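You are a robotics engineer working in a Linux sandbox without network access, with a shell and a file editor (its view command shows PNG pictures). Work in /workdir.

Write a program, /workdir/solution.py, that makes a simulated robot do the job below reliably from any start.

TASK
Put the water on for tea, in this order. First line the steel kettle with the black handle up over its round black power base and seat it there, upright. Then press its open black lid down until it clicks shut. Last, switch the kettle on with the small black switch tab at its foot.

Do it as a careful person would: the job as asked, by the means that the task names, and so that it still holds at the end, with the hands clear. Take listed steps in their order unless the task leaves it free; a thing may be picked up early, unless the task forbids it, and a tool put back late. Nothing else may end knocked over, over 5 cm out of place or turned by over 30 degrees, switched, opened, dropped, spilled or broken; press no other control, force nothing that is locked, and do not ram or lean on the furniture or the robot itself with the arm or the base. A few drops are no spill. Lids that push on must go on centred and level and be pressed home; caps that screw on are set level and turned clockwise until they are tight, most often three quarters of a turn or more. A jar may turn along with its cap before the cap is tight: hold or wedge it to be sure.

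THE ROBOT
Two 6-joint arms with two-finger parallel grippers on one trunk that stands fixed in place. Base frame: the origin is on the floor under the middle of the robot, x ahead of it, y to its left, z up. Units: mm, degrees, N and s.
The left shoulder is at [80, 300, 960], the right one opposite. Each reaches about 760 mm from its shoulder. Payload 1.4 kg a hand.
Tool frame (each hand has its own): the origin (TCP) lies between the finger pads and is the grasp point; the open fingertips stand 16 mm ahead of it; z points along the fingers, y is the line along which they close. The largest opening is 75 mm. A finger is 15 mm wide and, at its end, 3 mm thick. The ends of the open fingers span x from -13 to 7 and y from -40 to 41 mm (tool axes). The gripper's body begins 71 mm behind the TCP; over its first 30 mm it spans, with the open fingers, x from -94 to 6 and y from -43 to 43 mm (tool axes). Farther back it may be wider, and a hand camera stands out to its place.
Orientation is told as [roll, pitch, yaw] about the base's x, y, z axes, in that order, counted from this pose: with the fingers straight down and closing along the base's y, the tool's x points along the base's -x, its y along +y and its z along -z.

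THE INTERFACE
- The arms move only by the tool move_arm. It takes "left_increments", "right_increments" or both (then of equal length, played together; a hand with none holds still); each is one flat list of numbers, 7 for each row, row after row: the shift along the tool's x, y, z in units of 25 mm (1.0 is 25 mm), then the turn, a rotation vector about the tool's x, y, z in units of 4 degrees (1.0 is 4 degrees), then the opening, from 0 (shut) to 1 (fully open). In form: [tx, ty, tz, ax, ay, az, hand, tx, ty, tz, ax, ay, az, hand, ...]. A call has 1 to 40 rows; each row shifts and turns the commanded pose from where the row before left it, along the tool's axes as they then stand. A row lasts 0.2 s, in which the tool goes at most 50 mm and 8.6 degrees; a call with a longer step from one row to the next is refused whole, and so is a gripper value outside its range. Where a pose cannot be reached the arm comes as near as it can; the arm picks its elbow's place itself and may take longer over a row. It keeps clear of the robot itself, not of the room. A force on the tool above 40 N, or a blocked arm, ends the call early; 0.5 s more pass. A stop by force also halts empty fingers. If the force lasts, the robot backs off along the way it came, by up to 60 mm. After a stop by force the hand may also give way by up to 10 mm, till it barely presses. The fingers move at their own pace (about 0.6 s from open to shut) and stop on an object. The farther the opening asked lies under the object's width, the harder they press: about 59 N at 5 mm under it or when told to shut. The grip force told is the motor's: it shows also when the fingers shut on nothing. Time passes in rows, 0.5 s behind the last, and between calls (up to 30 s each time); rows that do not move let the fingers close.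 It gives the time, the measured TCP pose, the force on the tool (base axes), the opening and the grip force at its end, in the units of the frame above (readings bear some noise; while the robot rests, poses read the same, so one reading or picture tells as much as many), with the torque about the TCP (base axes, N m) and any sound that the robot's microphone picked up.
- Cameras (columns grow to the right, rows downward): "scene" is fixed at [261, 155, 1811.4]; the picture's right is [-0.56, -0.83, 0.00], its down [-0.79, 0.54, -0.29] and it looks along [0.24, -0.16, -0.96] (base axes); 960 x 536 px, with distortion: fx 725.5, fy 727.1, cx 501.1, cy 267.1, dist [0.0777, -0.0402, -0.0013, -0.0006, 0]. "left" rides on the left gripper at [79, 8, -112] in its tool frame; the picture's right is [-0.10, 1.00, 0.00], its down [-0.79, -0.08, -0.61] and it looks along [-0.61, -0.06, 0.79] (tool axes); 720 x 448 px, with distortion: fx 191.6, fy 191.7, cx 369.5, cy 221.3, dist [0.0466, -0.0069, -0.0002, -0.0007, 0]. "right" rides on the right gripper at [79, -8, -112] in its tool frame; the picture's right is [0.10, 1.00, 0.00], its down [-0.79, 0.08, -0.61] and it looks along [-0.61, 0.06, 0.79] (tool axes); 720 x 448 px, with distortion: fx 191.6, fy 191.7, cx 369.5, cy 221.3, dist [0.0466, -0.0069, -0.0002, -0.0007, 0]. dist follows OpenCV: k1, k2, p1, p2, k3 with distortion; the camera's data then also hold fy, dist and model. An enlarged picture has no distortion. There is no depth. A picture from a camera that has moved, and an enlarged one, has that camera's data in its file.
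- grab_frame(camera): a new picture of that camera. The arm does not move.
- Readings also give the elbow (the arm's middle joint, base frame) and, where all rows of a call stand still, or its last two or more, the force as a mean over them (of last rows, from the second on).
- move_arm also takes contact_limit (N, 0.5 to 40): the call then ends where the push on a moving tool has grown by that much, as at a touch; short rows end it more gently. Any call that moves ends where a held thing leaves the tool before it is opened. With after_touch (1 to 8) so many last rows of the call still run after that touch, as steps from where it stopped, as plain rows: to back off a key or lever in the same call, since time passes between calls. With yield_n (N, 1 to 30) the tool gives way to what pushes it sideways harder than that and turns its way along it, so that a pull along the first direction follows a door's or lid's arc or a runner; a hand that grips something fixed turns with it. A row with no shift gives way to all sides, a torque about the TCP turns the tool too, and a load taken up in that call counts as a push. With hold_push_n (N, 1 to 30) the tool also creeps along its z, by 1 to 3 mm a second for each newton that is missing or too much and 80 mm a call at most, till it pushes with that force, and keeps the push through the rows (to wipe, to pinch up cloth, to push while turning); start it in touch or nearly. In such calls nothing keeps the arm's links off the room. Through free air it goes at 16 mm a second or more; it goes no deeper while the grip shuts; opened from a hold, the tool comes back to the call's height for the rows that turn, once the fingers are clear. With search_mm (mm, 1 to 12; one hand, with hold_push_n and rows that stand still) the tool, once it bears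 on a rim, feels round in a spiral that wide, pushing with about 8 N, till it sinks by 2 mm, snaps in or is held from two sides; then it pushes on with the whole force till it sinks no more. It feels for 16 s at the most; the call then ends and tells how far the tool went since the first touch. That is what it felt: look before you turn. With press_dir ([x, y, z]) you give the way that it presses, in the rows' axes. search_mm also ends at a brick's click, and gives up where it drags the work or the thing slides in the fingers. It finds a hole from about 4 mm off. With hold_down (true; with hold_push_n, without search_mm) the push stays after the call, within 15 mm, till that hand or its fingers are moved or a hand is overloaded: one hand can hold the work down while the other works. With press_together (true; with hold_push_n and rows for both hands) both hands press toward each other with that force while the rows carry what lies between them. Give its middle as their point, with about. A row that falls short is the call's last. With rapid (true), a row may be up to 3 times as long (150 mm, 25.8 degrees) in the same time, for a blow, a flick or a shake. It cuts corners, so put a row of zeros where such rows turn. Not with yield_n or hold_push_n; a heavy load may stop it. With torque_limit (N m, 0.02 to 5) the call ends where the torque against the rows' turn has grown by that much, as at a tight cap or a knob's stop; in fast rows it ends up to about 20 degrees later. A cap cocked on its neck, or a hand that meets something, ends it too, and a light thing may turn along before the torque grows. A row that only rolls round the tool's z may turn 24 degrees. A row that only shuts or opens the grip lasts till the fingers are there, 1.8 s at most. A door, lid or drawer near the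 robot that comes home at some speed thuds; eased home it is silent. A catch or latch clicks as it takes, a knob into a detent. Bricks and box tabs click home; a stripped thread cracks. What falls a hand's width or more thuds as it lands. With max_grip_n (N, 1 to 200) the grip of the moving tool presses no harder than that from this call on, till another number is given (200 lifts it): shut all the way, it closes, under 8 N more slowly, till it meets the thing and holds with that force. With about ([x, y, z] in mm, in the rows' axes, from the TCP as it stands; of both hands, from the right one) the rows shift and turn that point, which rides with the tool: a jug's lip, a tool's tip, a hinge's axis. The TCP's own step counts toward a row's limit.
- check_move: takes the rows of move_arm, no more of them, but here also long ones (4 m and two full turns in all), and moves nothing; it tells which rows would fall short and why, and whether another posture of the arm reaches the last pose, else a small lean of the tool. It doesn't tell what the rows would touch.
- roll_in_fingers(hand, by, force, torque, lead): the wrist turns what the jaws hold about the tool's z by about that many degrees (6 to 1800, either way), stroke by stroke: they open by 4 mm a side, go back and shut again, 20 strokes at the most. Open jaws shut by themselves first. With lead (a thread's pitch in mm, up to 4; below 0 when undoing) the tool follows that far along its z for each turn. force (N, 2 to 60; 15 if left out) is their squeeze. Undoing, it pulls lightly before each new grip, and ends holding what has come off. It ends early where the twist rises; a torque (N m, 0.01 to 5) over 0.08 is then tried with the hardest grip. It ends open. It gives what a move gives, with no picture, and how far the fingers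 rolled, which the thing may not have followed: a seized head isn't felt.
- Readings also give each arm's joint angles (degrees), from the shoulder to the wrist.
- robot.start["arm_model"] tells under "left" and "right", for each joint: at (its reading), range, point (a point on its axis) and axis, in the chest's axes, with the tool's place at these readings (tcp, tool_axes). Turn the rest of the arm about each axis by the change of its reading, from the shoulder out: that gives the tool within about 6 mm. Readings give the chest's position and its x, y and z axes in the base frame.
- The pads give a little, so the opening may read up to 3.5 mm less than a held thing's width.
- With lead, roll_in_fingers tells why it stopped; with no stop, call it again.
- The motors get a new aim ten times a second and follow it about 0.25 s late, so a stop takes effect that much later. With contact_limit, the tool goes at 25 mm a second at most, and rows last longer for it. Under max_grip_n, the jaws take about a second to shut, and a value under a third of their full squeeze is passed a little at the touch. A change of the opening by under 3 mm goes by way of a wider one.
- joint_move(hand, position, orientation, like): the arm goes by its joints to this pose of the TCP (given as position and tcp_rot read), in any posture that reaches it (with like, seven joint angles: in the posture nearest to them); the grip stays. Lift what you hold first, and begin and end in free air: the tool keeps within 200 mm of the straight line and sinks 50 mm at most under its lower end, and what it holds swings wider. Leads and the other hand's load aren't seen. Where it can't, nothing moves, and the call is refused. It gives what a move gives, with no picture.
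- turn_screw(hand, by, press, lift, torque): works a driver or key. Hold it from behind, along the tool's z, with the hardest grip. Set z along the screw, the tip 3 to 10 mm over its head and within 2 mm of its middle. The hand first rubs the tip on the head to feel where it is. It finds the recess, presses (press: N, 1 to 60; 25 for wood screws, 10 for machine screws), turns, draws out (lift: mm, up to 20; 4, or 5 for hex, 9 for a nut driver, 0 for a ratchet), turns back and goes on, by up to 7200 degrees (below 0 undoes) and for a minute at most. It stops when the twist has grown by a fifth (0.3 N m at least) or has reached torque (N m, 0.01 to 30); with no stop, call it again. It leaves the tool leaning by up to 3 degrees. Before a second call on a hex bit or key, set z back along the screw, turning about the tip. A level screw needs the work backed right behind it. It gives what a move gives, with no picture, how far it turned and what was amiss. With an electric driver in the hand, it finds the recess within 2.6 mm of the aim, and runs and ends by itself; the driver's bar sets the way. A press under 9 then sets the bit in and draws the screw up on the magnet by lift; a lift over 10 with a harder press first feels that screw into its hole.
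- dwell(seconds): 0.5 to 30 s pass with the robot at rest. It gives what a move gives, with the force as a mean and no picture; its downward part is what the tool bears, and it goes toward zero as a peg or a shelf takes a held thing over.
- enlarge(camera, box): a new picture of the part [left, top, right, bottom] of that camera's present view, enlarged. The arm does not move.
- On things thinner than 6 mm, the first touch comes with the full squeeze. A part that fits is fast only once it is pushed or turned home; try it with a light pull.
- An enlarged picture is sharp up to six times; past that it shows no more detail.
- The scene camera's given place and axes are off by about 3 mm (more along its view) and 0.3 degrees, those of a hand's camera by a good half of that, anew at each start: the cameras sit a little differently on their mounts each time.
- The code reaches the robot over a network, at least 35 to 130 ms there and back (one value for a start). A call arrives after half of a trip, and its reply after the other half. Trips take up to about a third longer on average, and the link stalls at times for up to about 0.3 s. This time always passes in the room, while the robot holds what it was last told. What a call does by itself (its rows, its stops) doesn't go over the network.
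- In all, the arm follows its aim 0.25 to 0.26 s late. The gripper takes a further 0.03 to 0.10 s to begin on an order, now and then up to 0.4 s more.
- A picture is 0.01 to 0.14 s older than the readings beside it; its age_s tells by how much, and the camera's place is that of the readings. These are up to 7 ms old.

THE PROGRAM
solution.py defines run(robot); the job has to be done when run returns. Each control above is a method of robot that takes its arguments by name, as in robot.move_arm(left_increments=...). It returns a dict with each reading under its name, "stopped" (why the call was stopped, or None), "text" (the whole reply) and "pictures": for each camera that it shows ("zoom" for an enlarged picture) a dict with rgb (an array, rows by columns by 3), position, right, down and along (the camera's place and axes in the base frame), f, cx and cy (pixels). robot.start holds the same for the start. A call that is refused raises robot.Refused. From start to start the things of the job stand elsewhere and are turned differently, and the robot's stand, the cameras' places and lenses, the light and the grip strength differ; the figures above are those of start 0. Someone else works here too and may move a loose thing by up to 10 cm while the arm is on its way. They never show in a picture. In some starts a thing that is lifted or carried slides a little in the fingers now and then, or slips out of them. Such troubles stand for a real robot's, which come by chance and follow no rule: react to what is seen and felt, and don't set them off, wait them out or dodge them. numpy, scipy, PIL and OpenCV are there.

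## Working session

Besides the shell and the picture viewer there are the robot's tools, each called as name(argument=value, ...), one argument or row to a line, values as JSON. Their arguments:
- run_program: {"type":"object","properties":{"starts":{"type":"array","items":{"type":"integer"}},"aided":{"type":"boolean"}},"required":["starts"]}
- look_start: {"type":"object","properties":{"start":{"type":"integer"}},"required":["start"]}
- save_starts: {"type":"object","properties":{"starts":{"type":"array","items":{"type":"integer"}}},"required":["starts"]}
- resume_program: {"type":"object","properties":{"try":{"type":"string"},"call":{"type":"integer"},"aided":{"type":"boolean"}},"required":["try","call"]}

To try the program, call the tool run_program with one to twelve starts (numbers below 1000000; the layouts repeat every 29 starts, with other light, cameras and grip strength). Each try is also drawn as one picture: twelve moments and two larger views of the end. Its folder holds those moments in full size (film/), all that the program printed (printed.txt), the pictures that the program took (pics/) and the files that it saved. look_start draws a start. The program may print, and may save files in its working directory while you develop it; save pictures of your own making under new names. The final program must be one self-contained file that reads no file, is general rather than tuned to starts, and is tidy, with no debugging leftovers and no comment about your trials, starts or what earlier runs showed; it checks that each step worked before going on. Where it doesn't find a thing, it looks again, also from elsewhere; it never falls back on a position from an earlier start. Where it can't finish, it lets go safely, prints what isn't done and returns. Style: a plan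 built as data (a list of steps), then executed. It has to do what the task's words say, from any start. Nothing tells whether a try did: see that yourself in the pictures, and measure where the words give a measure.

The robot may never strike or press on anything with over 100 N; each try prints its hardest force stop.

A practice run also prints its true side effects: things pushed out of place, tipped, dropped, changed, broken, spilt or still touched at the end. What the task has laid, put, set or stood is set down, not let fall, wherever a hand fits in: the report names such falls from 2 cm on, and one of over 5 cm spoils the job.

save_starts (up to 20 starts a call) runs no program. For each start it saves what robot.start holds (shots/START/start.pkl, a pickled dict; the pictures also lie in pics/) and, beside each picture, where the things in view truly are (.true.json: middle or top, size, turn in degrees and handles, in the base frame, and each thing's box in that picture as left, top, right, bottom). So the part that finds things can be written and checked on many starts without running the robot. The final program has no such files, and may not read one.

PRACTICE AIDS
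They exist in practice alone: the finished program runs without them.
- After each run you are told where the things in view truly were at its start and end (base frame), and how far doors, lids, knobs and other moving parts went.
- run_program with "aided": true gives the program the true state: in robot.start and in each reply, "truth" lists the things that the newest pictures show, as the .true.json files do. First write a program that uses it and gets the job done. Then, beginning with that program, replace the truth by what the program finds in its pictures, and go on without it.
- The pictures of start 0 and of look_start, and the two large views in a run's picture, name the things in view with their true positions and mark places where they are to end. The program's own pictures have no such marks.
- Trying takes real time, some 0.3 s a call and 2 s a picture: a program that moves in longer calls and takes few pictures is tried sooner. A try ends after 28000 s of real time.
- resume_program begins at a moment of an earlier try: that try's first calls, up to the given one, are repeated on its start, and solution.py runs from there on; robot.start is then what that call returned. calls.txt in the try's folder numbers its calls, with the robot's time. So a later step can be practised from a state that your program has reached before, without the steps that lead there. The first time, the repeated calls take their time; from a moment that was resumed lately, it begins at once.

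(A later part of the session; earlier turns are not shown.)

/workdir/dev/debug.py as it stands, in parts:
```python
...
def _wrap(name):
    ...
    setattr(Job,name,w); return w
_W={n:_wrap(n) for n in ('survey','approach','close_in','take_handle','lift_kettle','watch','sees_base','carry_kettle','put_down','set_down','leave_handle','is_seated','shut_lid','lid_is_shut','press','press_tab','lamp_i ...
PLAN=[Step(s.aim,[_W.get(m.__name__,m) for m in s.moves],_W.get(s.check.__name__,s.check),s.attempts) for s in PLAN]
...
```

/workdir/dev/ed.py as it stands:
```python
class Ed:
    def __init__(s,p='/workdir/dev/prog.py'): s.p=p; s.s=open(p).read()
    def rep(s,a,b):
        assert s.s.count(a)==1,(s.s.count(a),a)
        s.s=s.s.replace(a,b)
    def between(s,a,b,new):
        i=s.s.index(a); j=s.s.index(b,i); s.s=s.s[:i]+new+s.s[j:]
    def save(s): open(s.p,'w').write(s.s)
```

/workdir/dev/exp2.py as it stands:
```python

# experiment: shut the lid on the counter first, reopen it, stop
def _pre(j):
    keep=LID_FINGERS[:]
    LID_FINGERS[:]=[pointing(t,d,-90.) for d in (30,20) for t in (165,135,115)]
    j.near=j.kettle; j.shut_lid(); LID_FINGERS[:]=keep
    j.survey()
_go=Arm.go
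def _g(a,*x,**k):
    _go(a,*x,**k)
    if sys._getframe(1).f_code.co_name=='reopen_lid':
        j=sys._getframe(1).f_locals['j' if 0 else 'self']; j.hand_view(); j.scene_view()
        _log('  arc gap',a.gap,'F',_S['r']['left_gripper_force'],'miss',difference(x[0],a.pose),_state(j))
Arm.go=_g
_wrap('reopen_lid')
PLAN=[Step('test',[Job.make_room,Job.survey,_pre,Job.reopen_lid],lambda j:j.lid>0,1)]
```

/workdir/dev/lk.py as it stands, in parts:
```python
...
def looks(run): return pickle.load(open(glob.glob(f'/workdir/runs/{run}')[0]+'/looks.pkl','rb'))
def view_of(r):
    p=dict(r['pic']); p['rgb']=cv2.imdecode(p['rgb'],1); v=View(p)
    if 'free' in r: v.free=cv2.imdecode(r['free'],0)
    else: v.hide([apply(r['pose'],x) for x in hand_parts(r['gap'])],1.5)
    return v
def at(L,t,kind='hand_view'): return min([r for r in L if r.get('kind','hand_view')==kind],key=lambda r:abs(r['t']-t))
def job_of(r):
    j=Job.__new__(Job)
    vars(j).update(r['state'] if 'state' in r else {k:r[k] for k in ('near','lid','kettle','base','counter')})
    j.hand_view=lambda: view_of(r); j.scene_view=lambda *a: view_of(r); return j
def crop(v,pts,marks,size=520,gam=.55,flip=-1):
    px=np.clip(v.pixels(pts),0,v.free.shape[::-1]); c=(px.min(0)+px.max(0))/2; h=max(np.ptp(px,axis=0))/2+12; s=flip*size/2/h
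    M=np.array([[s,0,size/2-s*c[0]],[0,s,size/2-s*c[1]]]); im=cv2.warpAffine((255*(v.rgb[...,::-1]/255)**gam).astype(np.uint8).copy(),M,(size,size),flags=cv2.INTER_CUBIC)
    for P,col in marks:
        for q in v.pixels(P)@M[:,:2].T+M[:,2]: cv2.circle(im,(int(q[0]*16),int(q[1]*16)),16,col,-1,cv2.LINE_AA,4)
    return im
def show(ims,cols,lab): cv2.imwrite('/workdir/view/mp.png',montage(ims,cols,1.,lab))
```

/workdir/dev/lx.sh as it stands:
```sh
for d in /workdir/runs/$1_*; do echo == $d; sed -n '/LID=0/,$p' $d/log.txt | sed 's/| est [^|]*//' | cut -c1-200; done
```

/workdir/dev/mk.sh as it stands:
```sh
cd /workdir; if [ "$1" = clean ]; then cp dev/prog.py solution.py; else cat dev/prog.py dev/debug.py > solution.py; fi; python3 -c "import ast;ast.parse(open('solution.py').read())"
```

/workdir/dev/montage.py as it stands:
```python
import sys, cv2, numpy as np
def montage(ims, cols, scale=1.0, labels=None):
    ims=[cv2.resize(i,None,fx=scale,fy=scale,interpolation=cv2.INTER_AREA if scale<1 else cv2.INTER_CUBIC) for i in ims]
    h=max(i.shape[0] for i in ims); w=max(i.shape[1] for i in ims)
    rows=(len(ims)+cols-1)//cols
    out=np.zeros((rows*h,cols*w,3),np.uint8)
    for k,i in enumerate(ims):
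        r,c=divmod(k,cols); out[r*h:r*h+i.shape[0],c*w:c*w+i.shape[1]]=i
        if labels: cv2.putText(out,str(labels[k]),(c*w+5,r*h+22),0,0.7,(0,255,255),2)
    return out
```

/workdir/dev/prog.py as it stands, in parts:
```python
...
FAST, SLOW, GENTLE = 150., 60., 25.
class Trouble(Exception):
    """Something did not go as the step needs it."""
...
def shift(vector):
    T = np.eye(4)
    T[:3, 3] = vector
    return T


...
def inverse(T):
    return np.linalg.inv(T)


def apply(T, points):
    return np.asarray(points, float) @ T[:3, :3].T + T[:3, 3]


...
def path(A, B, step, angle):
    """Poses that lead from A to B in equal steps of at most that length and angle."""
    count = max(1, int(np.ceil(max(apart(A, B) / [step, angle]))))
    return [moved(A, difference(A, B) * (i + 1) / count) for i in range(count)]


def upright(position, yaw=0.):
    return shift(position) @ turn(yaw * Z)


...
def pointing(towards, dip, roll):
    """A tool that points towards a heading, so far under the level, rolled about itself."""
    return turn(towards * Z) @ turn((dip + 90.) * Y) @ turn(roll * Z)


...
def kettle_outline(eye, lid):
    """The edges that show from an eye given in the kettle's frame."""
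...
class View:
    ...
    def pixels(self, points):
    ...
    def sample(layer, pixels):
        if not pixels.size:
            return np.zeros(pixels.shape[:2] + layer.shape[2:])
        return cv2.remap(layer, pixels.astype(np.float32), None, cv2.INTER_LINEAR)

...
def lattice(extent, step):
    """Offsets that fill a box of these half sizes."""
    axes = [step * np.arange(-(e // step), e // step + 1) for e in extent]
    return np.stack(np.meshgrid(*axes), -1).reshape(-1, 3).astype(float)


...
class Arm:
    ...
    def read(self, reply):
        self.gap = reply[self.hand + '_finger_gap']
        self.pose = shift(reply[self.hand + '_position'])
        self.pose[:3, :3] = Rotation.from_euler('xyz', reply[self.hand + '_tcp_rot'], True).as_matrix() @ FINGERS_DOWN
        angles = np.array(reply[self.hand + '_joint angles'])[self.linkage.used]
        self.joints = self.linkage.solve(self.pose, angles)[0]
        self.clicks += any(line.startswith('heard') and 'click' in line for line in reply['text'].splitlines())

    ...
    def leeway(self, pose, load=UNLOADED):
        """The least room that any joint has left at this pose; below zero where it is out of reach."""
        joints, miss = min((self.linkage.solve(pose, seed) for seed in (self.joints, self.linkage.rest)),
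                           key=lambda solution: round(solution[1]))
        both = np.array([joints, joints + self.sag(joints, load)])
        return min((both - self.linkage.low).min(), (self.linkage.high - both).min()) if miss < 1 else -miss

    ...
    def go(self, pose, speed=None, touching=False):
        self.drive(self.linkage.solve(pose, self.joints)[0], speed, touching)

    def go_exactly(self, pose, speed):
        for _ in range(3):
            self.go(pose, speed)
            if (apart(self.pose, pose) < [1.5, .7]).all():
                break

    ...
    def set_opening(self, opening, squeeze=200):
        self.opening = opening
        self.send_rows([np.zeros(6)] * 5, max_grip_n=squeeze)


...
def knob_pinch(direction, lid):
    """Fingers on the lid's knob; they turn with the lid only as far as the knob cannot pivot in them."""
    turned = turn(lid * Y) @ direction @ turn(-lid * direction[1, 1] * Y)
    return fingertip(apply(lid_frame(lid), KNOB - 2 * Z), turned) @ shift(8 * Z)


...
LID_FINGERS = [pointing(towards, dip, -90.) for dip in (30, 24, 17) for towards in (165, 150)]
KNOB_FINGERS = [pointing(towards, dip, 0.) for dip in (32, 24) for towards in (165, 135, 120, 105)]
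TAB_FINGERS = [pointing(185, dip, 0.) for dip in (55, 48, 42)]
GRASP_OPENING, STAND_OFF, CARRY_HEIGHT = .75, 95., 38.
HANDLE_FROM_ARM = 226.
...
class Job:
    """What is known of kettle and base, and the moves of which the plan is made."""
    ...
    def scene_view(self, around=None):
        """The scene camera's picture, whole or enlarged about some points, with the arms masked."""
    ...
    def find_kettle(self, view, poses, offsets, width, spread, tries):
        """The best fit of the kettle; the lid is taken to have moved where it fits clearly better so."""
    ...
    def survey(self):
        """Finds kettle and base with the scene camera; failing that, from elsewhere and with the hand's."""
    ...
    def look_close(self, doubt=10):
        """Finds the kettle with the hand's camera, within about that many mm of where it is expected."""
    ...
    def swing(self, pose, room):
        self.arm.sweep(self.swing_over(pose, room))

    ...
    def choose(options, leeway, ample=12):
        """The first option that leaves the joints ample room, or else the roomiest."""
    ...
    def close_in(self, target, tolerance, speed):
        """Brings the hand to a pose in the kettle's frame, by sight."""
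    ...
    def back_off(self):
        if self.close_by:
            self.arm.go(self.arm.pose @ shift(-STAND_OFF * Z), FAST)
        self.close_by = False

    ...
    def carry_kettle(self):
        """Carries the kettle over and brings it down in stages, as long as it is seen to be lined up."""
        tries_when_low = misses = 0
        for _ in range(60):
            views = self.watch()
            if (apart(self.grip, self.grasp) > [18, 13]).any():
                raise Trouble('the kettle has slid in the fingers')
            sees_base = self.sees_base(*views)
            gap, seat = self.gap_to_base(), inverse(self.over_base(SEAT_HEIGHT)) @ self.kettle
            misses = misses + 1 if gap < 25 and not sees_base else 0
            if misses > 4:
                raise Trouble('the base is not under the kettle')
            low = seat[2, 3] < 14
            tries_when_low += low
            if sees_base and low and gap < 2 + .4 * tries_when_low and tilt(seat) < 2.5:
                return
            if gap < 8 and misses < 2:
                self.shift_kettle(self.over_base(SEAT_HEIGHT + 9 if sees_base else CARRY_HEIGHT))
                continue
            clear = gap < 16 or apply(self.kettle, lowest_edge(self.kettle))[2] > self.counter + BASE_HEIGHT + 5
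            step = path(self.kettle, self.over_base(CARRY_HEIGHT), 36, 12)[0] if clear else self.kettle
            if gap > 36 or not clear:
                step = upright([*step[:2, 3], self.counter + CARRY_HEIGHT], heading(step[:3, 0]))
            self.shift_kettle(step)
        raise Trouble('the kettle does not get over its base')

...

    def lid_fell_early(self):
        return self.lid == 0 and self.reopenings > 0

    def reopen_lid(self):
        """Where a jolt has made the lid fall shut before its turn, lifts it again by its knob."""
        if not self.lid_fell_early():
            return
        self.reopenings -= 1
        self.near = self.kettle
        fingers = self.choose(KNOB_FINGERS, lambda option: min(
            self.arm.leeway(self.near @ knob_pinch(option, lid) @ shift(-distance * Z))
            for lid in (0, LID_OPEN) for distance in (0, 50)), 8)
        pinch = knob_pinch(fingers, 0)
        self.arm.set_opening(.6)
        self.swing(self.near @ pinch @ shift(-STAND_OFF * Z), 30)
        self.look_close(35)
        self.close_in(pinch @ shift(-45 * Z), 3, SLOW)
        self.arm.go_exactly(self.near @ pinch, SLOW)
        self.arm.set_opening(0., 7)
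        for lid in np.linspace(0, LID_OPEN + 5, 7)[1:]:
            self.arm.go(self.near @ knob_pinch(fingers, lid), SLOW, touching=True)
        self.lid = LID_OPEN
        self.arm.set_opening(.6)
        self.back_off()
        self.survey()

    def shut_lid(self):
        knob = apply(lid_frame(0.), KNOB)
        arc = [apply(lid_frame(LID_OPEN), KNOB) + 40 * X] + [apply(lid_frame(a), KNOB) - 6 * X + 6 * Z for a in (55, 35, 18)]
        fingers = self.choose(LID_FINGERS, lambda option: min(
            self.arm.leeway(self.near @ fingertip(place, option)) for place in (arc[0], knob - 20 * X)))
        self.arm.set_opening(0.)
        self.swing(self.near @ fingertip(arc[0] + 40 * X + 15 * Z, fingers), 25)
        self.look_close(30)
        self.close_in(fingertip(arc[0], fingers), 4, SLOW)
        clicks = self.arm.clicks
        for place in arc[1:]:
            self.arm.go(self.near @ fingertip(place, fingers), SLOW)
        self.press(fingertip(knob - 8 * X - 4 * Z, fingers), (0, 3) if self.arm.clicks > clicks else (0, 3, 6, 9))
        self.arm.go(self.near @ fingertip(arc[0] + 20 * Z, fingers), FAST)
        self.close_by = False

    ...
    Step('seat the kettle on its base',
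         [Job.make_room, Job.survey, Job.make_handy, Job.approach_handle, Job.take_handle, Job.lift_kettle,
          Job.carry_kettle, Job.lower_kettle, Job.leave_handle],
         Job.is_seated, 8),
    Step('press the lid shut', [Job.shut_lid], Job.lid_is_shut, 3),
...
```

View /workdir/view/mp.png

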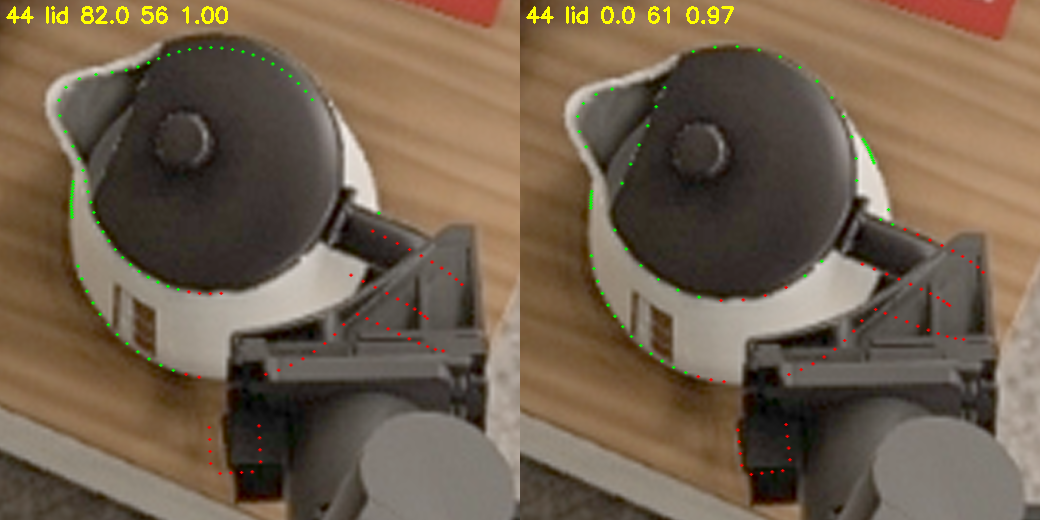

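```bash
cd /workdir; python3 - <<'E'
import sys; sys.path.insert(0,'dev')
from ed import Ed
e=Ed()
e.between('''    def lid_fell_early(self):''','''    def shut_lid(self):''','''    def lid_fell_early(self):
        """A jolt can make the lid fall shut before its turn; a click tells of that, or a picture."""
        if self.arm.clicks:
            self.arm.clicks, self.lid = 0, 0.
        return self.lid == 0 and self.reopenings > 0

    def keep_lid_open(self):
        while self.lid_fell_early():
            self.reopenings -= 1
            self.lift_lid()
            self.survey()

    def lift_lid(self):
        self.near = self.kettle
        fingers = self.choose(KNOB_FINGERS, lambda option: min(
            self.arm.leeway(self.near @ knob_pinch(option, lid) @ shift(-distance * Z))
            for lid in (0, LID_OPEN) for distance in (0, 50)), 8)
        pinch = knob_pinch(fingers, 0)
        self.arm.set_opening(KNOB_OPENING)
        self.swing(self.near @ pinch @ shift(-STAND_OFF * Z), 30)
        self.look_close(35)
        self.close_in(pinch @ shift(-45 * Z), 3, SLOW)
        self.arm.go_exactly(self.near @ pinch, SLOW)
        self.arm.set_opening(0., squeeze=7)
        for lid in np.linspace(0, LID_OPEN + 5, 7)[1:]:
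            self.arm.go(self.near @ knob_pinch(fingers, lid), SLOW, touching=True)
        self.lid = LID_OPEN
        self.arm.set_opening(KNOB_OPENING)
        self.back_off()

''')
e.rep("GRASP_OPENING, STAND_OFF, CARRY_HEIGHT = .75, 95., 38.","GRASP_OPENING, KNOB_OPENING, STAND_OFF, CARRY_HEIGHT = .75, .6, 95., 38.")
e.rep('''                raise Trouble('the kettle has slid in the fingers')
''','''                raise Trouble('the kettle has slid in the fingers')
            if self.lid_fell_early():
                raise Trouble('the lid has fallen shut')
''')
e.rep('''         [Job.make_room, Job.survey, Job.make_handy, Job.approach_handle, Job.take_handle, Job.lift_kettle,
          Job.carry_kettle, Job.lower_kettle, Job.leave_handle],
         Job.is_seated, 8),''','''         [Job.make_room, Job.survey, Job.make_handy, Job.keep_lid_open, Job.approach_handle, Job.take_handle,
          Job.lift_kettle, Job.carry_kettle, Job.lower_kettle, Job.leave_handle],
         Job.is_seated, 10),''')
e.save()
s=open('dev/exp2.py').read().replace("=='reopen_lid'","=='lift_lid'").replace("_wrap('reopen_lid')","").replace("Job.reopen_lid","Job.keep_lid_open").replace("; j.scene_view()","")
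open('dev/exp2.py','w').write(s)
s=open('dev/debug.py').read().replace("'lamp_is_lit','let_go')","'lamp_is_lit','let_go','lift_lid')")
open('dev/debug.py','w').write(s)
E
cat dev/prog.py dev/debug.py dev/exp2.py > solution.py; sed -i 's|/LID=0/|/shut_lid/|' dev/lx.sh
```

```text
(no output)
```

run_program(
  starts=[6,7,12,18],
  aided=true,
)

```text
start 6: the program ran to its end; ended at 79 s after 58 calls; force stops 0; side effects: none; picture: runs/041_start6/film.png
truly, at the start (base frame, mm): kettle middle [509.0, -57.0, 858.0], turned -135.0 degrees; kettle base top [727.0, 113.0, 777.0], turned -133.0 degrees; kettle lid middle [494.0, -73.0, 1016.0], turned to 81.8 degrees (shut 0.0, open 82.0); kettle switch middle [424.0, -6.0, 782.0], turned to 0.0 degrees (shut 0.0, open 14.0); gym card middle [626.0, -187.0, 761.0], turned -130.0 degrees; library card middle [680.0, -240.0, 761.0], turned -135.0 degrees; old drive middle [764.0, -354.0, 765.0], turned -50.0 degrees; kettle base middle [727.0, 113.0, 771.0], turned -43.0 degrees; card shredder power button middle [787.0, -217.0, 930.0], slid to -0.0 (shut 0.0, open 2.0); card shredder middle [799.0, -120.0, 860.0], turned -45.0 degrees
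truly, at the end (base frame, mm): kettle middle [505.0, -61.0, 858.0], turned -141.0 degrees; kettle base top [727.0, 113.0, 777.0], turned -133.0 degrees; kettle lid middle [488.0, -75.0, 1016.0], turned to 81.8 degrees (shut 0.0, open 82.0); kettle switch middle [425.0, -1.0, 782.0], turned to 0.0 degrees (shut 0.0, open 14.0); gym card middle [626.0, -187.0, 761.0], turned -130.0 degrees; library card middle [680.0, -240.0, 761.0], turned -135.0 degrees; old drive middle [764.0, -354.0, 765.0], turned -50.0 degrees
truly, parts that move: kettle lid turns from 0 (shut) to 82 (open) degrees: 81.8 at the start, -0 to 82 on the way, 81.8 at the end; kettle switch turns from 0 (shut) to 14 (open) degrees: 0 at the start, 0 to 0 on the way, 0 at the end; card shredder power button slides from 0 (shut) to 2 (open) mm: -0 at the start, -0 to -0 on the way, -0 at the end
The kettle is on its base, shut and switched on.

start 7: the program ran to its end; ended at 57 s after 36 calls; force stops 0; side effects: none; picture: runs/041_start7/film.png
truly, at the start (base frame, mm): kettle middle [512.0, -93.0, 858.0], turned 141.0 degrees; kettle base top [704.0, 52.0, 777.0], turned 111.0 degrees; kettle lid middle [495.0, -79.0, 1016.0], turned to 81.8 degrees (shut 0.0, open 82.0); kettle switch middle [554.0, -2.0, 782.0], turned to 0.0 degrees (shut 0.0, open 14.0); gym card middle [622.0, -226.0, 761.0], turned -130.0 degrees; library card middle [675.0, -279.0, 761.0], turned -135.0 degrees; kettle base middle [704.0, 52.0, 771.0], turned -159.0 degrees; old drive middle [799.0, -389.0, 765.0], turned -50.0 degrees
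truly, at the end (base frame, mm): kettle middle [512.0, -93.0, 858.0], turned 141.0 degrees; kettle base top [704.0, 52.0, 777.0], turned 111.0 degrees; kettle lid middle [534.0, -111.0, 959.0], turned to -0.0 degrees (shut 0.0, open 82.0); kettle switch middle [554.0, -2.0, 782.0], turned to 0.0 degrees (shut 0.0, open 14.0); gym card middle [622.0, -226.0, 761.0], turned -130.0 degrees; kettle base middle [704.0, 52.0, 771.0], turned -159.0 degrees; library card middle [675.0, -279.0, 761.0], turned -135.0 degrees; card shredder middle [834.0, -156.0, 860.0], turned -45.0 degrees; card shredder power button middle [822.0, -252.0, 930.0], slid to -0.0 (shut 0.0, open 2.0)
truly, parts that move: kettle lid turns from 0 (shut) to 82 (open) degrees: 81.8 at the start, -0 to 81.8 on the way, -0 at the end; kettle switch turns from 0 (shut) to 14 (open) degrees: 0 at the start, 0 to 0 on the way, 0 at the end; card shredder power button slides from 0 (shut) to 2 (open) mm: -0 at the start, -0 to -0 on the way, -0 at the end
While trying to test: the hand does not see the kettle where it was.
Not done: test.

start 12: the program ran to its end; ended at 70 s after 50 calls; force stops 0; side effects: none; picture: runs/041_start12/film.png
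truly, at the start (base frame, mm): kettle middle [507.0, 47.0, 858.0], turned -147.0 degrees; kettle base top [726.0, 223.0, 777.0], turned 121.0 degrees; kettle lid middle [489.0, 34.0, 1016.0], turned to 81.8 degrees (shut 0.0, open 82.0); kettle switch middle [434.0, 114.0, 782.0], turned to 0.0 degrees (shut 0.0, open 14.0); gym card middle [669.0, -132.0, 761.0], turned -130.0 degrees; kettle base middle [726.0, 223.0, 771.0], turned -149.0 degrees; library card middle [722.0, -185.0, 761.0], turned -135.0 degrees; old drive middle [799.0, -247.0, 765.0], turned -50.0 degrees
truly, at the end (base frame, mm): kettle middle [507.0, 47.0, 858.0], turned -147.0 degrees; kettle base top [726.0, 223.0, 777.0], turned 121.0 degrees; kettle lid middle [489.0, 34.0, 1016.0], turned to 81.8 degrees (shut 0.0, open 82.0); kettle switch middle [434.0, 114.0, 782.0], turned to 0.0 degrees (shut 0.0, open 14.0)
truly, parts that move: kettle lid turns from 0 (shut) to 82 (open) degrees: 81.8 at the start, -0 to 82 on the way, 81.8 at the end; kettle switch turns from 0 (shut) to 14 (open) degrees: 0 at the start, 0 to 0 on the way, 0 at the end; card shredder power button slides from 0 (shut) to 2 (open) mm: -0 at the start, -0 to -0 on the way, -0 at the end
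The kettle is on its base, shut and switched on.

start 18: the program ran to its end; ended at 79 s after 33 calls; force stops 0; side effects: none; picture: runs/041_start18/film.png
truly, at the start (base frame, mm): kettle middle [519.0, -54.0, 858.0], turned 130.0 degrees; kettle base top [701.0, 134.0, 777.0], turned 137.0 degrees; kettle lid middle [505.0, -38.0, 1016.0], turned to 81.8 degrees (shut 0.0, open 82.0); kettle switch middle [578.0, 26.0, 782.0], turned to 0.0 degrees (shut 0.0, open 14.0); gym card middle [664.0, -197.0, 761.0], turned -130.0 degrees; library card middle [717.0, -250.0, 761.0], turned -135.0 degrees; kettle base middle [701.0, 134.0, 771.0], turned -134.0 degrees; old drive middle [799.0, -318.0, 765.0], turned -50.0 degrees; card shredder power button middle [822.0, -182.0, 930.0], slid to -0.0 (shut 0.0, open 2.0)
truly, at the end (base frame, mm): kettle middle [519.0, -54.0, 858.0], turned 130.0 degrees; kettle base top [701.0, 134.0, 777.0], turned 137.0 degrees; kettle lid middle [537.0, -76.0, 959.0], turned to -0.0 degrees (shut 0.0, open 82.0); kettle switch middle [578.0, 26.0, 782.0], turned to 0.0 degrees (shut 0.0, open 14.0); gym card middle [664.0, -197.0, 761.0], turned -130.0 degrees; library card middle [717.0, -250.0, 761.0], turned -135.0 degrees
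truly, parts that move: kettle lid turns from 0 (shut) to 82 (open) degrees: 81.8 at the start, -0 to 81.8 on the way, -0 at the end; kettle switch turns from 0 (shut) to 14 (open) degrees: 0 at the start, 0 to 0 on the way, 0 at the end; card shredder power button slides from 0 (shut) to 2 (open) mm: -0 at the start, -0 to -0 on the way, -0 at the end; drive dock erase button slides from 0 (shut) to 2 (open) mm: -0 at the start, -0 to -0 on the way, -0 at the end
While trying to test: the hand does not see the kettle where it was.
Not done: test.
```

```bash
cd /workdir; sh dev/lx.sh 041 | sed 's/miss \[\([^]]*\)\]//'
```

```text
== /workdir/runs/041_start12
[37s] shut_lid   | true h -0 tilt 0.2 off [-192.7 -159.1] lid -0 | hand [121.1 -11.1 309.4]
[37s] survey  K85/0.96 LID=0 b76/0.84 | true h -0 tilt 0.2 off [-192.7 -159.1] lid -0 | hand [121.1 -11.1 309.4]
[49s] close_in  K60/0.88 K44/0.81 | true h -0 tilt 0.2 off [-192.7 -159.1] lid -0 | hand [  6.5 -38.6 251.8]
[56s]   arc gap 23.4 F 7.0   | true h 0 tilt 0.2 off [-192.6 -158.9] lid 11 | hand [ -3.1  -2.6 239.9]
[58s]   arc gap 23.3 F 7.1   | true h 0 tilt 0.2 off [-192.6 -158.9] lid 27 | hand [ 11.4  -1.7 255.8]
[60s]   arc gap 23.4 F 6.4   | true h -0 tilt 0.2 off [-192.7 -159.1] lid 44 | hand [ 30.8  -0.9 266.8]
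[62s]   arc gap 23.4 F 6.5   | true h -0 tilt 0.2 off [-192.7 -159.1] lid 58 | hand [ 48.4  -0.7 271.5]
[63s]   arc gap 23.4 F 6.4   | true h 0 tilt 0.2 off [-192.6 -158.9] lid 71 | hand [ 67.1  -0.1 271.6]
[65s]   arc gap 23.4 F 6.3   | true h -0 tilt 0.2 off [-192.7 -159.1] lid 82 | hand [ 83.6   0.4 267. ]
[68s] lift_lid   | true h -0 tilt 0.2 off [-192.7 -159.1] lid 82 | hand [178.9 -13.7 256.4]
[68s] survey  K155/0.96 b75/0.83 | true h -0 tilt 0.2 off [-192.7 -159.1] lid 82 | hand [178.9 -13.7 256.4]
[70s] real 140 cpu 20
== /workdir/runs/041_start18
[36s] shut_lid   | true h 0 tilt 0.1 off [-161.7 -212.7] lid -0 | hand [125.6  -5.3 309. ]
[36s] survey  K83/0.77 K83/0.77 b89/0.99 | true h 0 tilt 0.1 off [-161.7 -212.7] lid -0 | hand [125.6  -5.3 309. ]
[56s] lift_lid TROUBLE the hand does not see the kettle where it was K26/0.72 K25/0.71 K26/0.72 | true h 0 tilt 0.1 off [-161.7 -212.7] lid -0 | hand [ 67.8 -23.9 274.1]
[62s] let_go   | true h 0 tilt 0.1 off [-161.7 -212.7] lid -0 | hand [ 67.8 -23.6 274. ]
[79s] survey  K42/0.89 K43/0.91 K99/0.96 b90/1.00 | true h 0 tilt 0.1 off [-161.7 -212.7] lid -0 | hand [247.  111.9 412.6]
[79s] real 154 cpu 45
== /workdir/runs/041_start6
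[40s] shut_lid   | true h -0 tilt 0.1 off [-196.  -147.6] lid -0 | hand [121.4 -13.1 309.9]
[40s] survey  K55/0.98 b76/0.84 | true h -0 tilt 0.1 off [-196.  -147.6] lid -0 | hand [121.4 -13.1 309.9]
[57s] close_in  K68/0.89 K55/0.86 K50/0.83 K55/0.83 | true h -0 tilt 0.1 off [-196.  -147.6] lid -0 | hand [ -5.1 -43.9 248.6]
[64s]   arc gap 23.7 F 5.0   | true h -0 tilt 0.1 off [-196.  -147.6] lid 15 | hand [ -4.4  -5.  245.4]
[66s]   arc gap 23.7 F 4.6   | true h -0 tilt 0.1 off [-196.  -147.6] lid 31 | hand [ 10.3  -4.2 260.3]
[68s]   arc gap 23.7 F 4.9   | true h -0 tilt 0.1 off [-196.  -147.6] lid 47 | hand [ 28.1  -2.8 270.9]
[69s]   arc gap 23.7 F 4.5   | true h -0 tilt 0.1 off [-196.4 -148.4] lid 62 | hand [ 48.8  -1.8 276.5]
[71s]   arc gap 23.7 F 4.0   | true h -0 tilt 0.1 off [-196.4 -148.4] lid 77 | hand [ 69.5  -0.6 276.1]
[73s]   arc gap 23.5 F 5.2   | true h 0 tilt 0.2 off [-197.3 -154.1] lid 82 | hand [ 83.2  -1.4 275.7]
[77s] lift_lid   | true h 0 tilt 0.2 off [-197.3 -154.1] lid 82 | hand [161.7 -56.5 265.7]
[77s] survey  K129/1.00 b71/0.79 | true h 0 tilt 0.2 off [-197.3 -154.1] lid 82 | hand [161.7 -56.5 265.7]
[79s] real 148 cpu 20
== /workdir/runs/041_start7
[38s] shut_lid   | true h -0 tilt 0.0 off [-167.4 -164.6] lid -0 | hand [126.9  -4.5 307.4]
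[38s] survey  K75/1.00 LID=0 b81/0.90 | true h -0 tilt 0.0 off [-167.4 -164.6] lid -0 | hand [126.9  -4.5 307.4]
[50s] close_in TROUBLE the hand does not see the kettle where it was K28/0.56 K28/0.76 K30/0.68 K17/0.55 K17/0.57 K23/0.64 | true h -0 tilt 0.0 off [-167.4 -164.6] lid -0 | hand [ 28.7 -11.2 250. ]
[50s] lift_lid TROUBLE the hand does not see the kettle where it was  | true h -0 tilt 0.0 off [-167.4 -164.6] lid -0 | hand [ 28.7 -11.2 250. ]
[57s] let_go   | true h -0 tilt 0.0 off [-167.4 -164.6] lid -0 | hand [106.2 -34.1 299.9]
[57s] survey  K78/0.99 b82/0.91 | true h -0 tilt 0.0 off [-167.4 -164.6] lid -0 | hand [106.2 -34.1 299.9]
[57s] real 113 cpu 22
```

```bash
cd /workdir; cat > dev/t20.py <<'E'
from lk import *
ims=[];lab=[]
for a in sys.argv[1:]:
    run,t=a.split(':'); L=looks(run)
    r=at(L,float(t)); v=view_of(r); j=job_of(r)
    f=j.find_kettle(v,[j.near],lattice([30]*3,5),4,[20,20,20,4,4,4],4)
    o=apply(f.pose,kettle_outline(apply(inverse(f.pose),v.eye),j.lid)[:,:3]); px=v.pixels(o); ok=v.sample(v.free,px[None])[0]>0
    ims.append(crop(v,np.vstack([o[ok],apply(f.pose,[[0,0,240]])]),[(o[ok],(0,255,0))])); lab.append(f"{a} {f.count} {f.share:.2f}")
show(ims,3,lab)
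E
cd dev; python3 t20.py 041_start7:44 041_start7:50 041_start18:50 041_start12:48 040_start10:54 041_start6:57
```

```text
(no output)
```

View /workdir/view/mp.png

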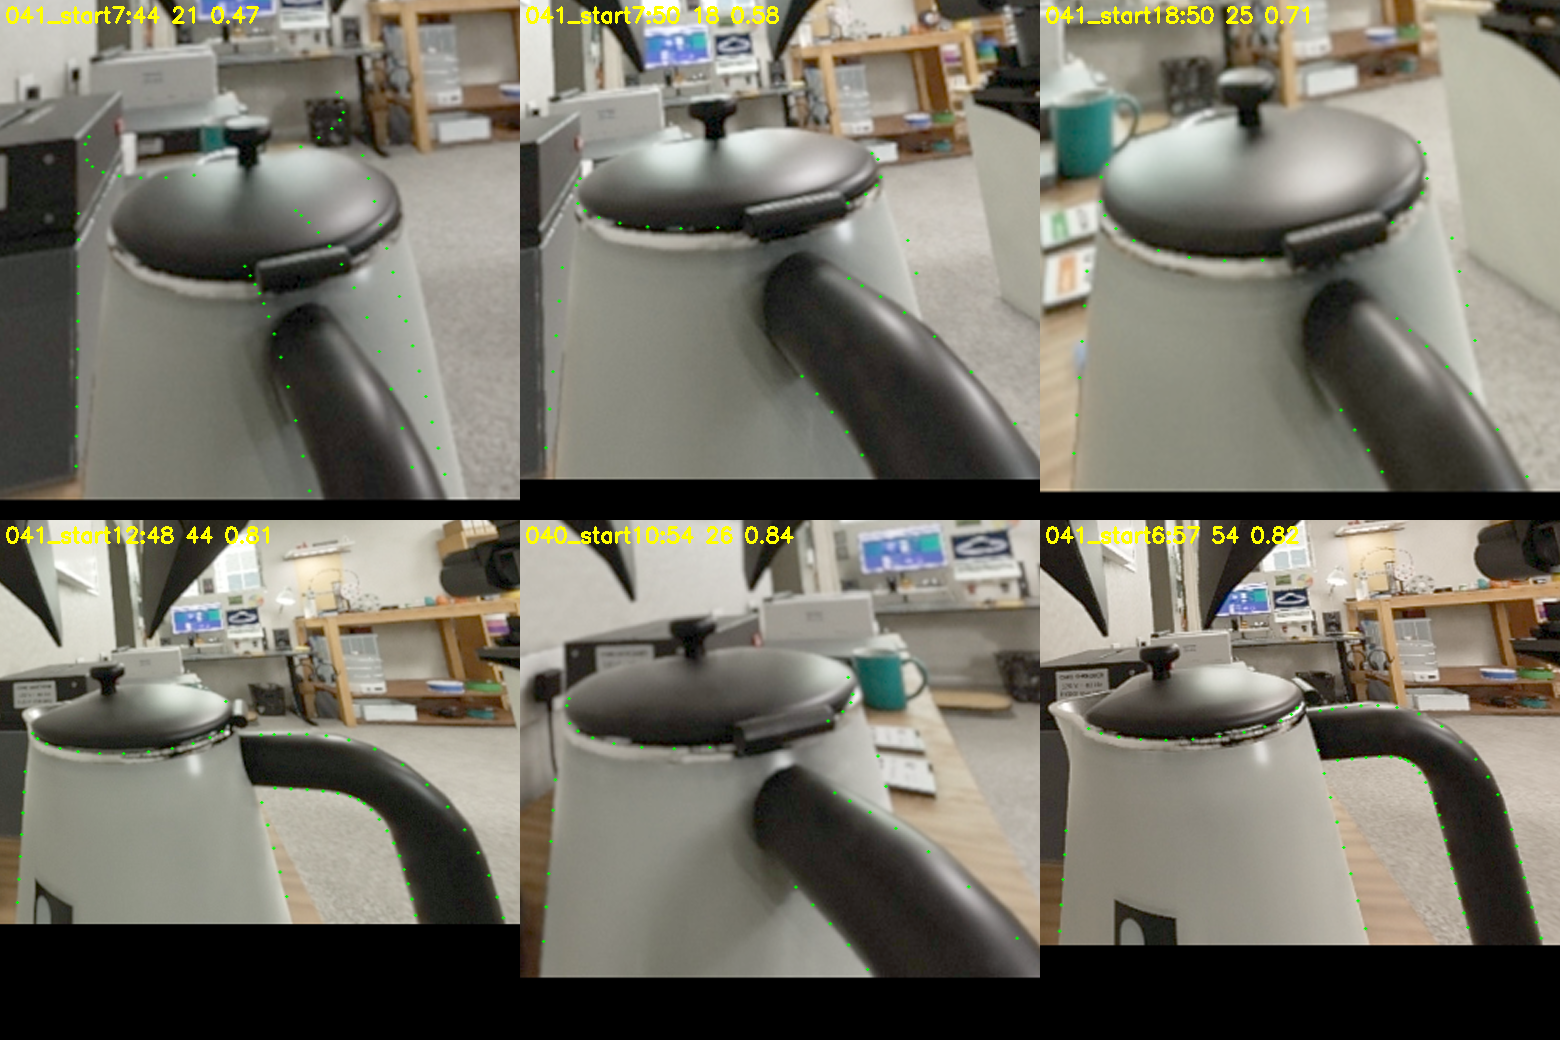

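```bash
cd /workdir; cat > dev/t21.py <<'E'
from lk import *
import pickle
from multiprocessing import Pool
st=pickle.load(open(f'/workdir/shots/0/start.pkl','rb'))
class R: start=st; Refused=RuntimeError
j=Job(R); a=j.arm
opts=[(t,d) for d in (32,24) for t in (105,120,135,220,235)]
cases=[(x,y,yaw) for x,y in ((515,-60),(575,-20),(540,-110),(560,80)) for yaw in (125,140,155,170,190,210,230)]
def one(c):
    K=upright([c[0],c[1],760],c[2])
    return [min(a.leeway(K@knob_pinch(pointing(t,d,0),l)@shift(-s*Z)) for l in (0,82) for s in (0,50)) for t,d in opts]
with Pool(2) as p: M=np.array(p.map(one,cases))
print('         ',' '.join(str(c[2]) for c in cases))
for o,c in zip(opts,M.T): print(o,' '.join(f'{max(x,-9):3.0f}' for x in c),(c>3).sum())
print('best     ',' '.join(f'{max(x,-9):3.0f}' for x in M.max(1)))
E
cd dev; time OMP_NUM_THREADS=1 python3 t21.py
```

```text
          125 140 155 170 190 210 230 125 140 155 170 190 210 230 125 140 155 170 190 210 230 125 140 155 170 190 210 230
(105, 32)  -9  -9  -9  25  27  25   5  -9  -9  -9  -9  28  34  12  -9  -9  -9  -9  32  26  -9  -9  -9  -9  -4  24  26  17 12
(120, 32)  -9  -9  31  33  24   3  -9  -9  -9  -9  33  34  11  -9  -9  -9  -9  37  25   4  -9  -9  -9  -3  24  33  16  -9 13
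(135, 32)  -9  38  45  34  12  -9  -9  -9  -9  43  45  20  -9  -9  -9  -9  38  35  12  -9  -9  -9  -2  32  39  25   7  -9 14
(220, 32)  49  44  20  -9  -9  -9  -9  41  52  12  -9  -9  -9  -9  43  -6  -9  -9  -9  -9  -9  27  47  38  31  -9  -9  -9 11
(235, 32)  37  15  -9  -9  -9  -9  -9  41  -1  -9  -9  -9  -9  -9  -6  -9  -9  -9  -9  -9  -9  38  29  24  -9  -9  -9  -9 6
(105, 24)  -9  -9  -9  19  21  26  13  -9  -9  -9  20  22  26  21  -9  -9  -9  22  26  33  14  -9  -9  -9  16  18  19  23 16
(120, 24)  -9  -9  21  22  24  11  -9  -9  -9  22  23  26  19  -9  -9  -9  24  26  31  12  -9  -9  -9  19  20  20  21  -6 16
(135, 24)  -9  33  37  41  15  -9  -9  -9  27  40  44  24   3  -9  -9  32  44  41  16  -9  -9  -9  21  26  30  30   7  -9 18
(220, 24)  44  37  29  -9  -9  -9  -9  46  44  34  -9  -9  -9  -9  53  40  -9  -9  -9  -9  -9  30  37  30  28  -9  -9  -9 12
(235, 24)  27  27  -9  -9  -9  -9  -9  28  28  -9  -9  -9  -9  -9  29  -9  -9  -9  -9  -9  -9  26  24  21  -9  -9  -9  -9 8
best       49  44  45  41  27  26  13  46  52  43  45  34  34  21  53  40  44  41  32  33  14  38  47  38  39  33  26  23
real	0m33.232s
user	1m4.301s
sys	0m0.172s
```

```bash
cd /workdir; sed -i 's/for towards in (165, 135, 120, 105)\]/for towards in (105, 120, 135, 220)]/' dev/prog.py; cat dev/prog.py dev/debug.py dev/exp2.py > solution.py
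```

```text
(no output)
```

run_program(
  starts=[7,18,19,15,10],
  aided=true,
)

```text
start 7: the program ran to its end; ended at 63 s after 34 calls; force stops 0; side effects: none; picture: runs/042_start7/film.png
truly, at the start (base frame, mm): kettle middle [512.0, -93.0, 858.0], turned 141.0 degrees; kettle base top [704.0, 52.0, 777.0], turned 111.0 degrees; kettle lid middle [495.0, -79.0, 1016.0], turned to 81.8 degrees (shut 0.0, open 82.0); kettle switch middle [554.0, -2.0, 782.0], turned to 0.0 degrees (shut 0.0, open 14.0); gym card middle [622.0, -226.0, 761.0], turned -130.0 degrees; library card middle [675.0, -279.0, 761.0], turned -135.0 degrees; kettle base middle [704.0, 52.0, 771.0], turned -159.0 degrees; old drive middle [799.0, -389.0, 765.0], turned -50.0 degrees
truly, at the end (base frame, mm): kettle middle [512.0, -93.0, 858.0], turned 141.0 degrees; kettle base top [704.0, 52.0, 777.0], turned 111.0 degrees; kettle lid middle [534.0, -111.0, 959.0], turned to -0.0 degrees (shut 0.0, open 82.0); kettle switch middle [554.0, -2.0, 782.0], turned to 0.0 degrees (shut 0.0, open 14.0); kettle base middle [704.0, 52.0, 771.0], turned -159.0 degrees; card shredder middle [834.0, -156.0, 860.0], turned -45.0 degrees; gym card middle [622.0, -226.0, 761.0], turned -130.0 degrees; library card middle [675.0, -279.0, 761.0], turned -135.0 degrees; card shredder power button middle [822.0, -252.0, 930.0], slid to -0.0 (shut 0.0, open 2.0)
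truly, parts that move: kettle lid turns from 0 (shut) to 82 (open) degrees: 81.8 at the start, -0 to 81.8 on the way, -0 at the end; kettle switch turns from 0 (shut) to 14 (open) degrees: 0 at the start, 0 to 0 on the way, 0 at the end; card shredder power button slides from 0 (shut) to 2 (open) mm: -0 at the start, -0 to -0 on the way, -0 at the end
While trying to test: the hand does not see the kettle where it was.
Not done: test.

start 18: the program ran to its end; ended at 155 s after 116 calls; force stops 0; side effects: none; picture: runs/042_start18/film.png
truly, at the start (base frame, mm): kettle middle [519.0, -54.0, 858.0], turned 130.0 degrees; kettle base top [701.0, 134.0, 777.0], turned 137.0 degrees; kettle lid middle [505.0, -38.0, 1016.0], turned to 81.8 degrees (shut 0.0, open 82.0); kettle switch middle [578.0, 26.0, 782.0], turned to 0.0 degrees (shut 0.0, open 14.0); gym card middle [664.0, -197.0, 761.0], turned -130.0 degrees; library card middle [717.0, -250.0, 761.0], turned -135.0 degrees; kettle base middle [701.0, 134.0, 771.0], turned -134.0 degrees; old drive middle [799.0, -318.0, 765.0], turned -50.0 degrees; card shredder power button middle [822.0, -182.0, 930.0], slid to -0.0 (shut 0.0, open 2.0)
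truly, at the end (base frame, mm): kettle middle [515.0, -57.0, 858.0], turned 121.0 degrees; kettle base top [701.0, 134.0, 777.0], turned 137.0 degrees; kettle lid middle [529.0, -82.0, 959.0], turned to -0.0 degrees (shut 0.0, open 82.0); kettle switch middle [585.0, 13.0, 782.0], turned to 0.0 degrees (shut 0.0, open 14.0); kettle base middle [701.0, 134.0, 771.0], turned -134.0 degrees; gym card middle [664.0, -197.0, 761.0], turned -130.0 degrees; library card middle [717.0, -250.0, 761.0], turned -135.0 degrees; card shredder middle [834.0, -85.0, 860.0], turned -45.0 degrees
truly, parts that move: kettle lid turns from 0 (shut) to 82 (open) degrees: 81.8 at the start, -0 to 82 on the way, -0 at the end; kettle switch turns from 0 (shut) to 14 (open) degrees: 0 at the start, 0 to 0 on the way, 0 at the end; card shredder power button slides from 0 (shut) to 2 (open) mm: -0 at the start, -0 to -0 on the way, -0 at the end; drive dock erase button slides from 0 (shut) to 2 (open) mm: -0 at the start, -0 to -0 on the way, -0 at the end
Not done: test.

start 19: the program ran to its end; ended at 97 s after 59 calls; force stops 0; side effects: none; picture: runs/042_start19/film.png
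truly, at the start (base frame, mm): kettle middle [484.0, -41.0, 858.0], turned 149.0 degrees; kettle base top [660.0, 155.0, 777.0], turned 63.0 degrees; kettle lid middle [465.0, -31.0, 1016.0], turned to 81.8 degrees (shut 0.0, open 82.0); kettle switch middle [513.0, 54.0, 782.0], turned to 0.0 degrees (shut 0.0, open 14.0); gym card middle [581.0, -185.0, 761.0], turned -130.0 degrees; library card middle [634.0, -238.0, 761.0], turned -135.0 degrees; kettle base middle [660.0, 155.0, 771.0], turned 153.0 degrees; old drive middle [764.0, -354.0, 765.0], turned -50.0 degrees; card shredder power button middle [787.0, -217.0, 930.0], slid to -0.0 (shut 0.0, open 2.0); card shredder middle [799.0, -120.0, 860.0], turned -45.0 degrees
truly, at the end (base frame, mm): kettle middle [484.0, -41.0, 858.0], turned 149.0 degrees; kettle base top [660.0, 155.0, 777.0], turned 63.0 degrees; kettle lid middle [465.0, -31.0, 1016.0], turned to 82.0 degrees (shut 0.0, open 82.0); kettle switch middle [513.0, 54.0, 782.0], turned to 0.0 degrees (shut 0.0, open 14.0); gym card middle [581.0, -185.0, 761.0], turned -130.0 degrees; library card middle [634.0, -238.0, 761.0], turned -135.0 degrees; old drive middle [764.0, -354.0, 765.0], turned -50.0 degrees
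truly, parts that move: kettle lid turns from 0 (shut) to 82 (open) degrees: 81.8 at the start, -0 to 82 on the way, 82 at the end; kettle switch turns from 0 (shut) to 14 (open) degrees: 0 at the start, 0 to 0 on the way, 0 at the end; card shredder power button slides from 0 (shut) to 2 (open) mm: -0 at the start, -0 to -0 on the way, -0 at the end
The kettle is on its base, shut and switched on.

start 15: the program ran to its end; ended at 72 s after 49 calls; force stops 0; side effects: none; picture: runs/042_start15/film.png
truly, at the start (base frame, mm): kettle middle [517.0, 24.0, 858.0], turned 131.0 degrees; kettle base top [683.0, 240.0, 777.0], turned -122.0 degrees; kettle lid middle [502.0, 40.0, 1016.0], turned to 81.8 degrees (shut 0.0, open 82.0); kettle switch middle [574.0, 105.0, 782.0], turned to 0.0 degrees (shut 0.0, open 14.0); kettle base middle [683.0, 240.0, 771.0], turned -32.0 degrees; gym card middle [677.0, -65.0, 761.0], turned -130.0 degrees; library card middle [730.0, -118.0, 761.0], turned -135.0 degrees; old drive middle [799.0, -247.0, 765.0], turned -50.0 degrees
truly, at the end (base frame, mm): kettle middle [517.0, 24.0, 858.0], turned 131.0 degrees; kettle base top [683.0, 240.0, 777.0], turned -122.0 degrees; kettle lid middle [502.0, 40.0, 1016.0], turned to 81.9 degrees (shut 0.0, open 82.0); kettle switch middle [574.0, 105.0, 782.0], turned to 0.0 degrees (shut 0.0, open 14.0)
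truly, parts that move: kettle lid turns from 0 (shut) to 82 (open) degrees: 81.8 at the start, -0 to 81.9 on the way, 81.9 at the end; kettle switch turns from 0 (shut) to 14 (open) degrees: 0 at the start, 0 to 0 on the way, 0 at the end; card shredder power button slides from 0 (shut) to 2 (open) mm: -0 at the start, -0 to -0 on the way, -0 at the end; drive dock erase button slides from 0 (shut) to 2 (open) mm: -0 at the start, -0 to -0 on the way, -0 at the end
The kettle is on its base, shut and switched on.

start 10: the program ran to its end; ended at 90 s after 52 calls; force stops 0; side effects: none; picture: runs/042_start10/film.png
truly, at the start (base frame, mm): kettle middle [541.0, -17.0, 858.0], turned 178.0 degrees; kettle base top [747.0, 161.0, 777.0], turned 68.0 degrees; kettle lid middle [519.0, -16.0, 1016.0], turned to 81.8 degrees (shut 0.0, open 82.0); kettle switch middle [520.0, 81.0, 782.0], turned to 0.0 degrees (shut 0.0, open 14.0); gym card middle [682.0, -132.0, 761.0], turned -130.0 degrees; library card middle [735.0, -185.0, 761.0], turned -135.0 degrees; kettle base middle [747.0, 161.0, 771.0], turned 158.0 degrees; old drive middle [799.0, -318.0, 765.0], turned -50.0 degrees; card shredder power button middle [822.0, -182.0, 930.0], slid to -0.0 (shut 0.0, open 2.0)
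truly, at the end (base frame, mm): kettle middle [541.0, -17.0, 858.0], turned 178.0 degrees; kettle base top [747.0, 161.0, 777.0], turned 68.0 degrees; kettle lid middle [569.0, -18.0, 959.0], turned to -0.0 degrees (shut 0.0, open 82.0); kettle switch middle [520.0, 81.0, 782.0], turned to 0.0 degrees (shut 0.0, open 14.0); kettle base middle [747.0, 161.0, 771.0], turned 158.0 degrees; card shredder middle [834.0, -85.0, 860.0], turned -45.0 degrees; gym card middle [682.0, -132.0, 761.0], turned -130.0 degrees; card shredder power button middle [822.0, -182.0, 930.0], slid to -0.0 (shut 0.0, open 2.0); library card middle [735.0, -185.0, 761.0], turned -135.0 degrees; card shredder plug middle [981.0, 62.0, 890.0], turned -45.0 degrees
truly, parts that move: kettle lid turns from 0 (shut) to 82 (open) degrees: 81.8 at the start, -0 to 81.8 on the way, -0 at the end; kettle switch turns from 0 (shut) to 14 (open) degrees: 0 at the start, 0 to 0 on the way, 0 at the end; card shredder power button slides from 0 (shut) to 2 (open) mm: -0 at the start, -0 to -0 on the way, -0 at the end; drive dock erase button slides from 0 (shut) to 2 (open) mm: -0 at the start, -0 to -0 on the way, -0 at the end
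While trying to test: the hand does not get to its place.
Not done: test.
```

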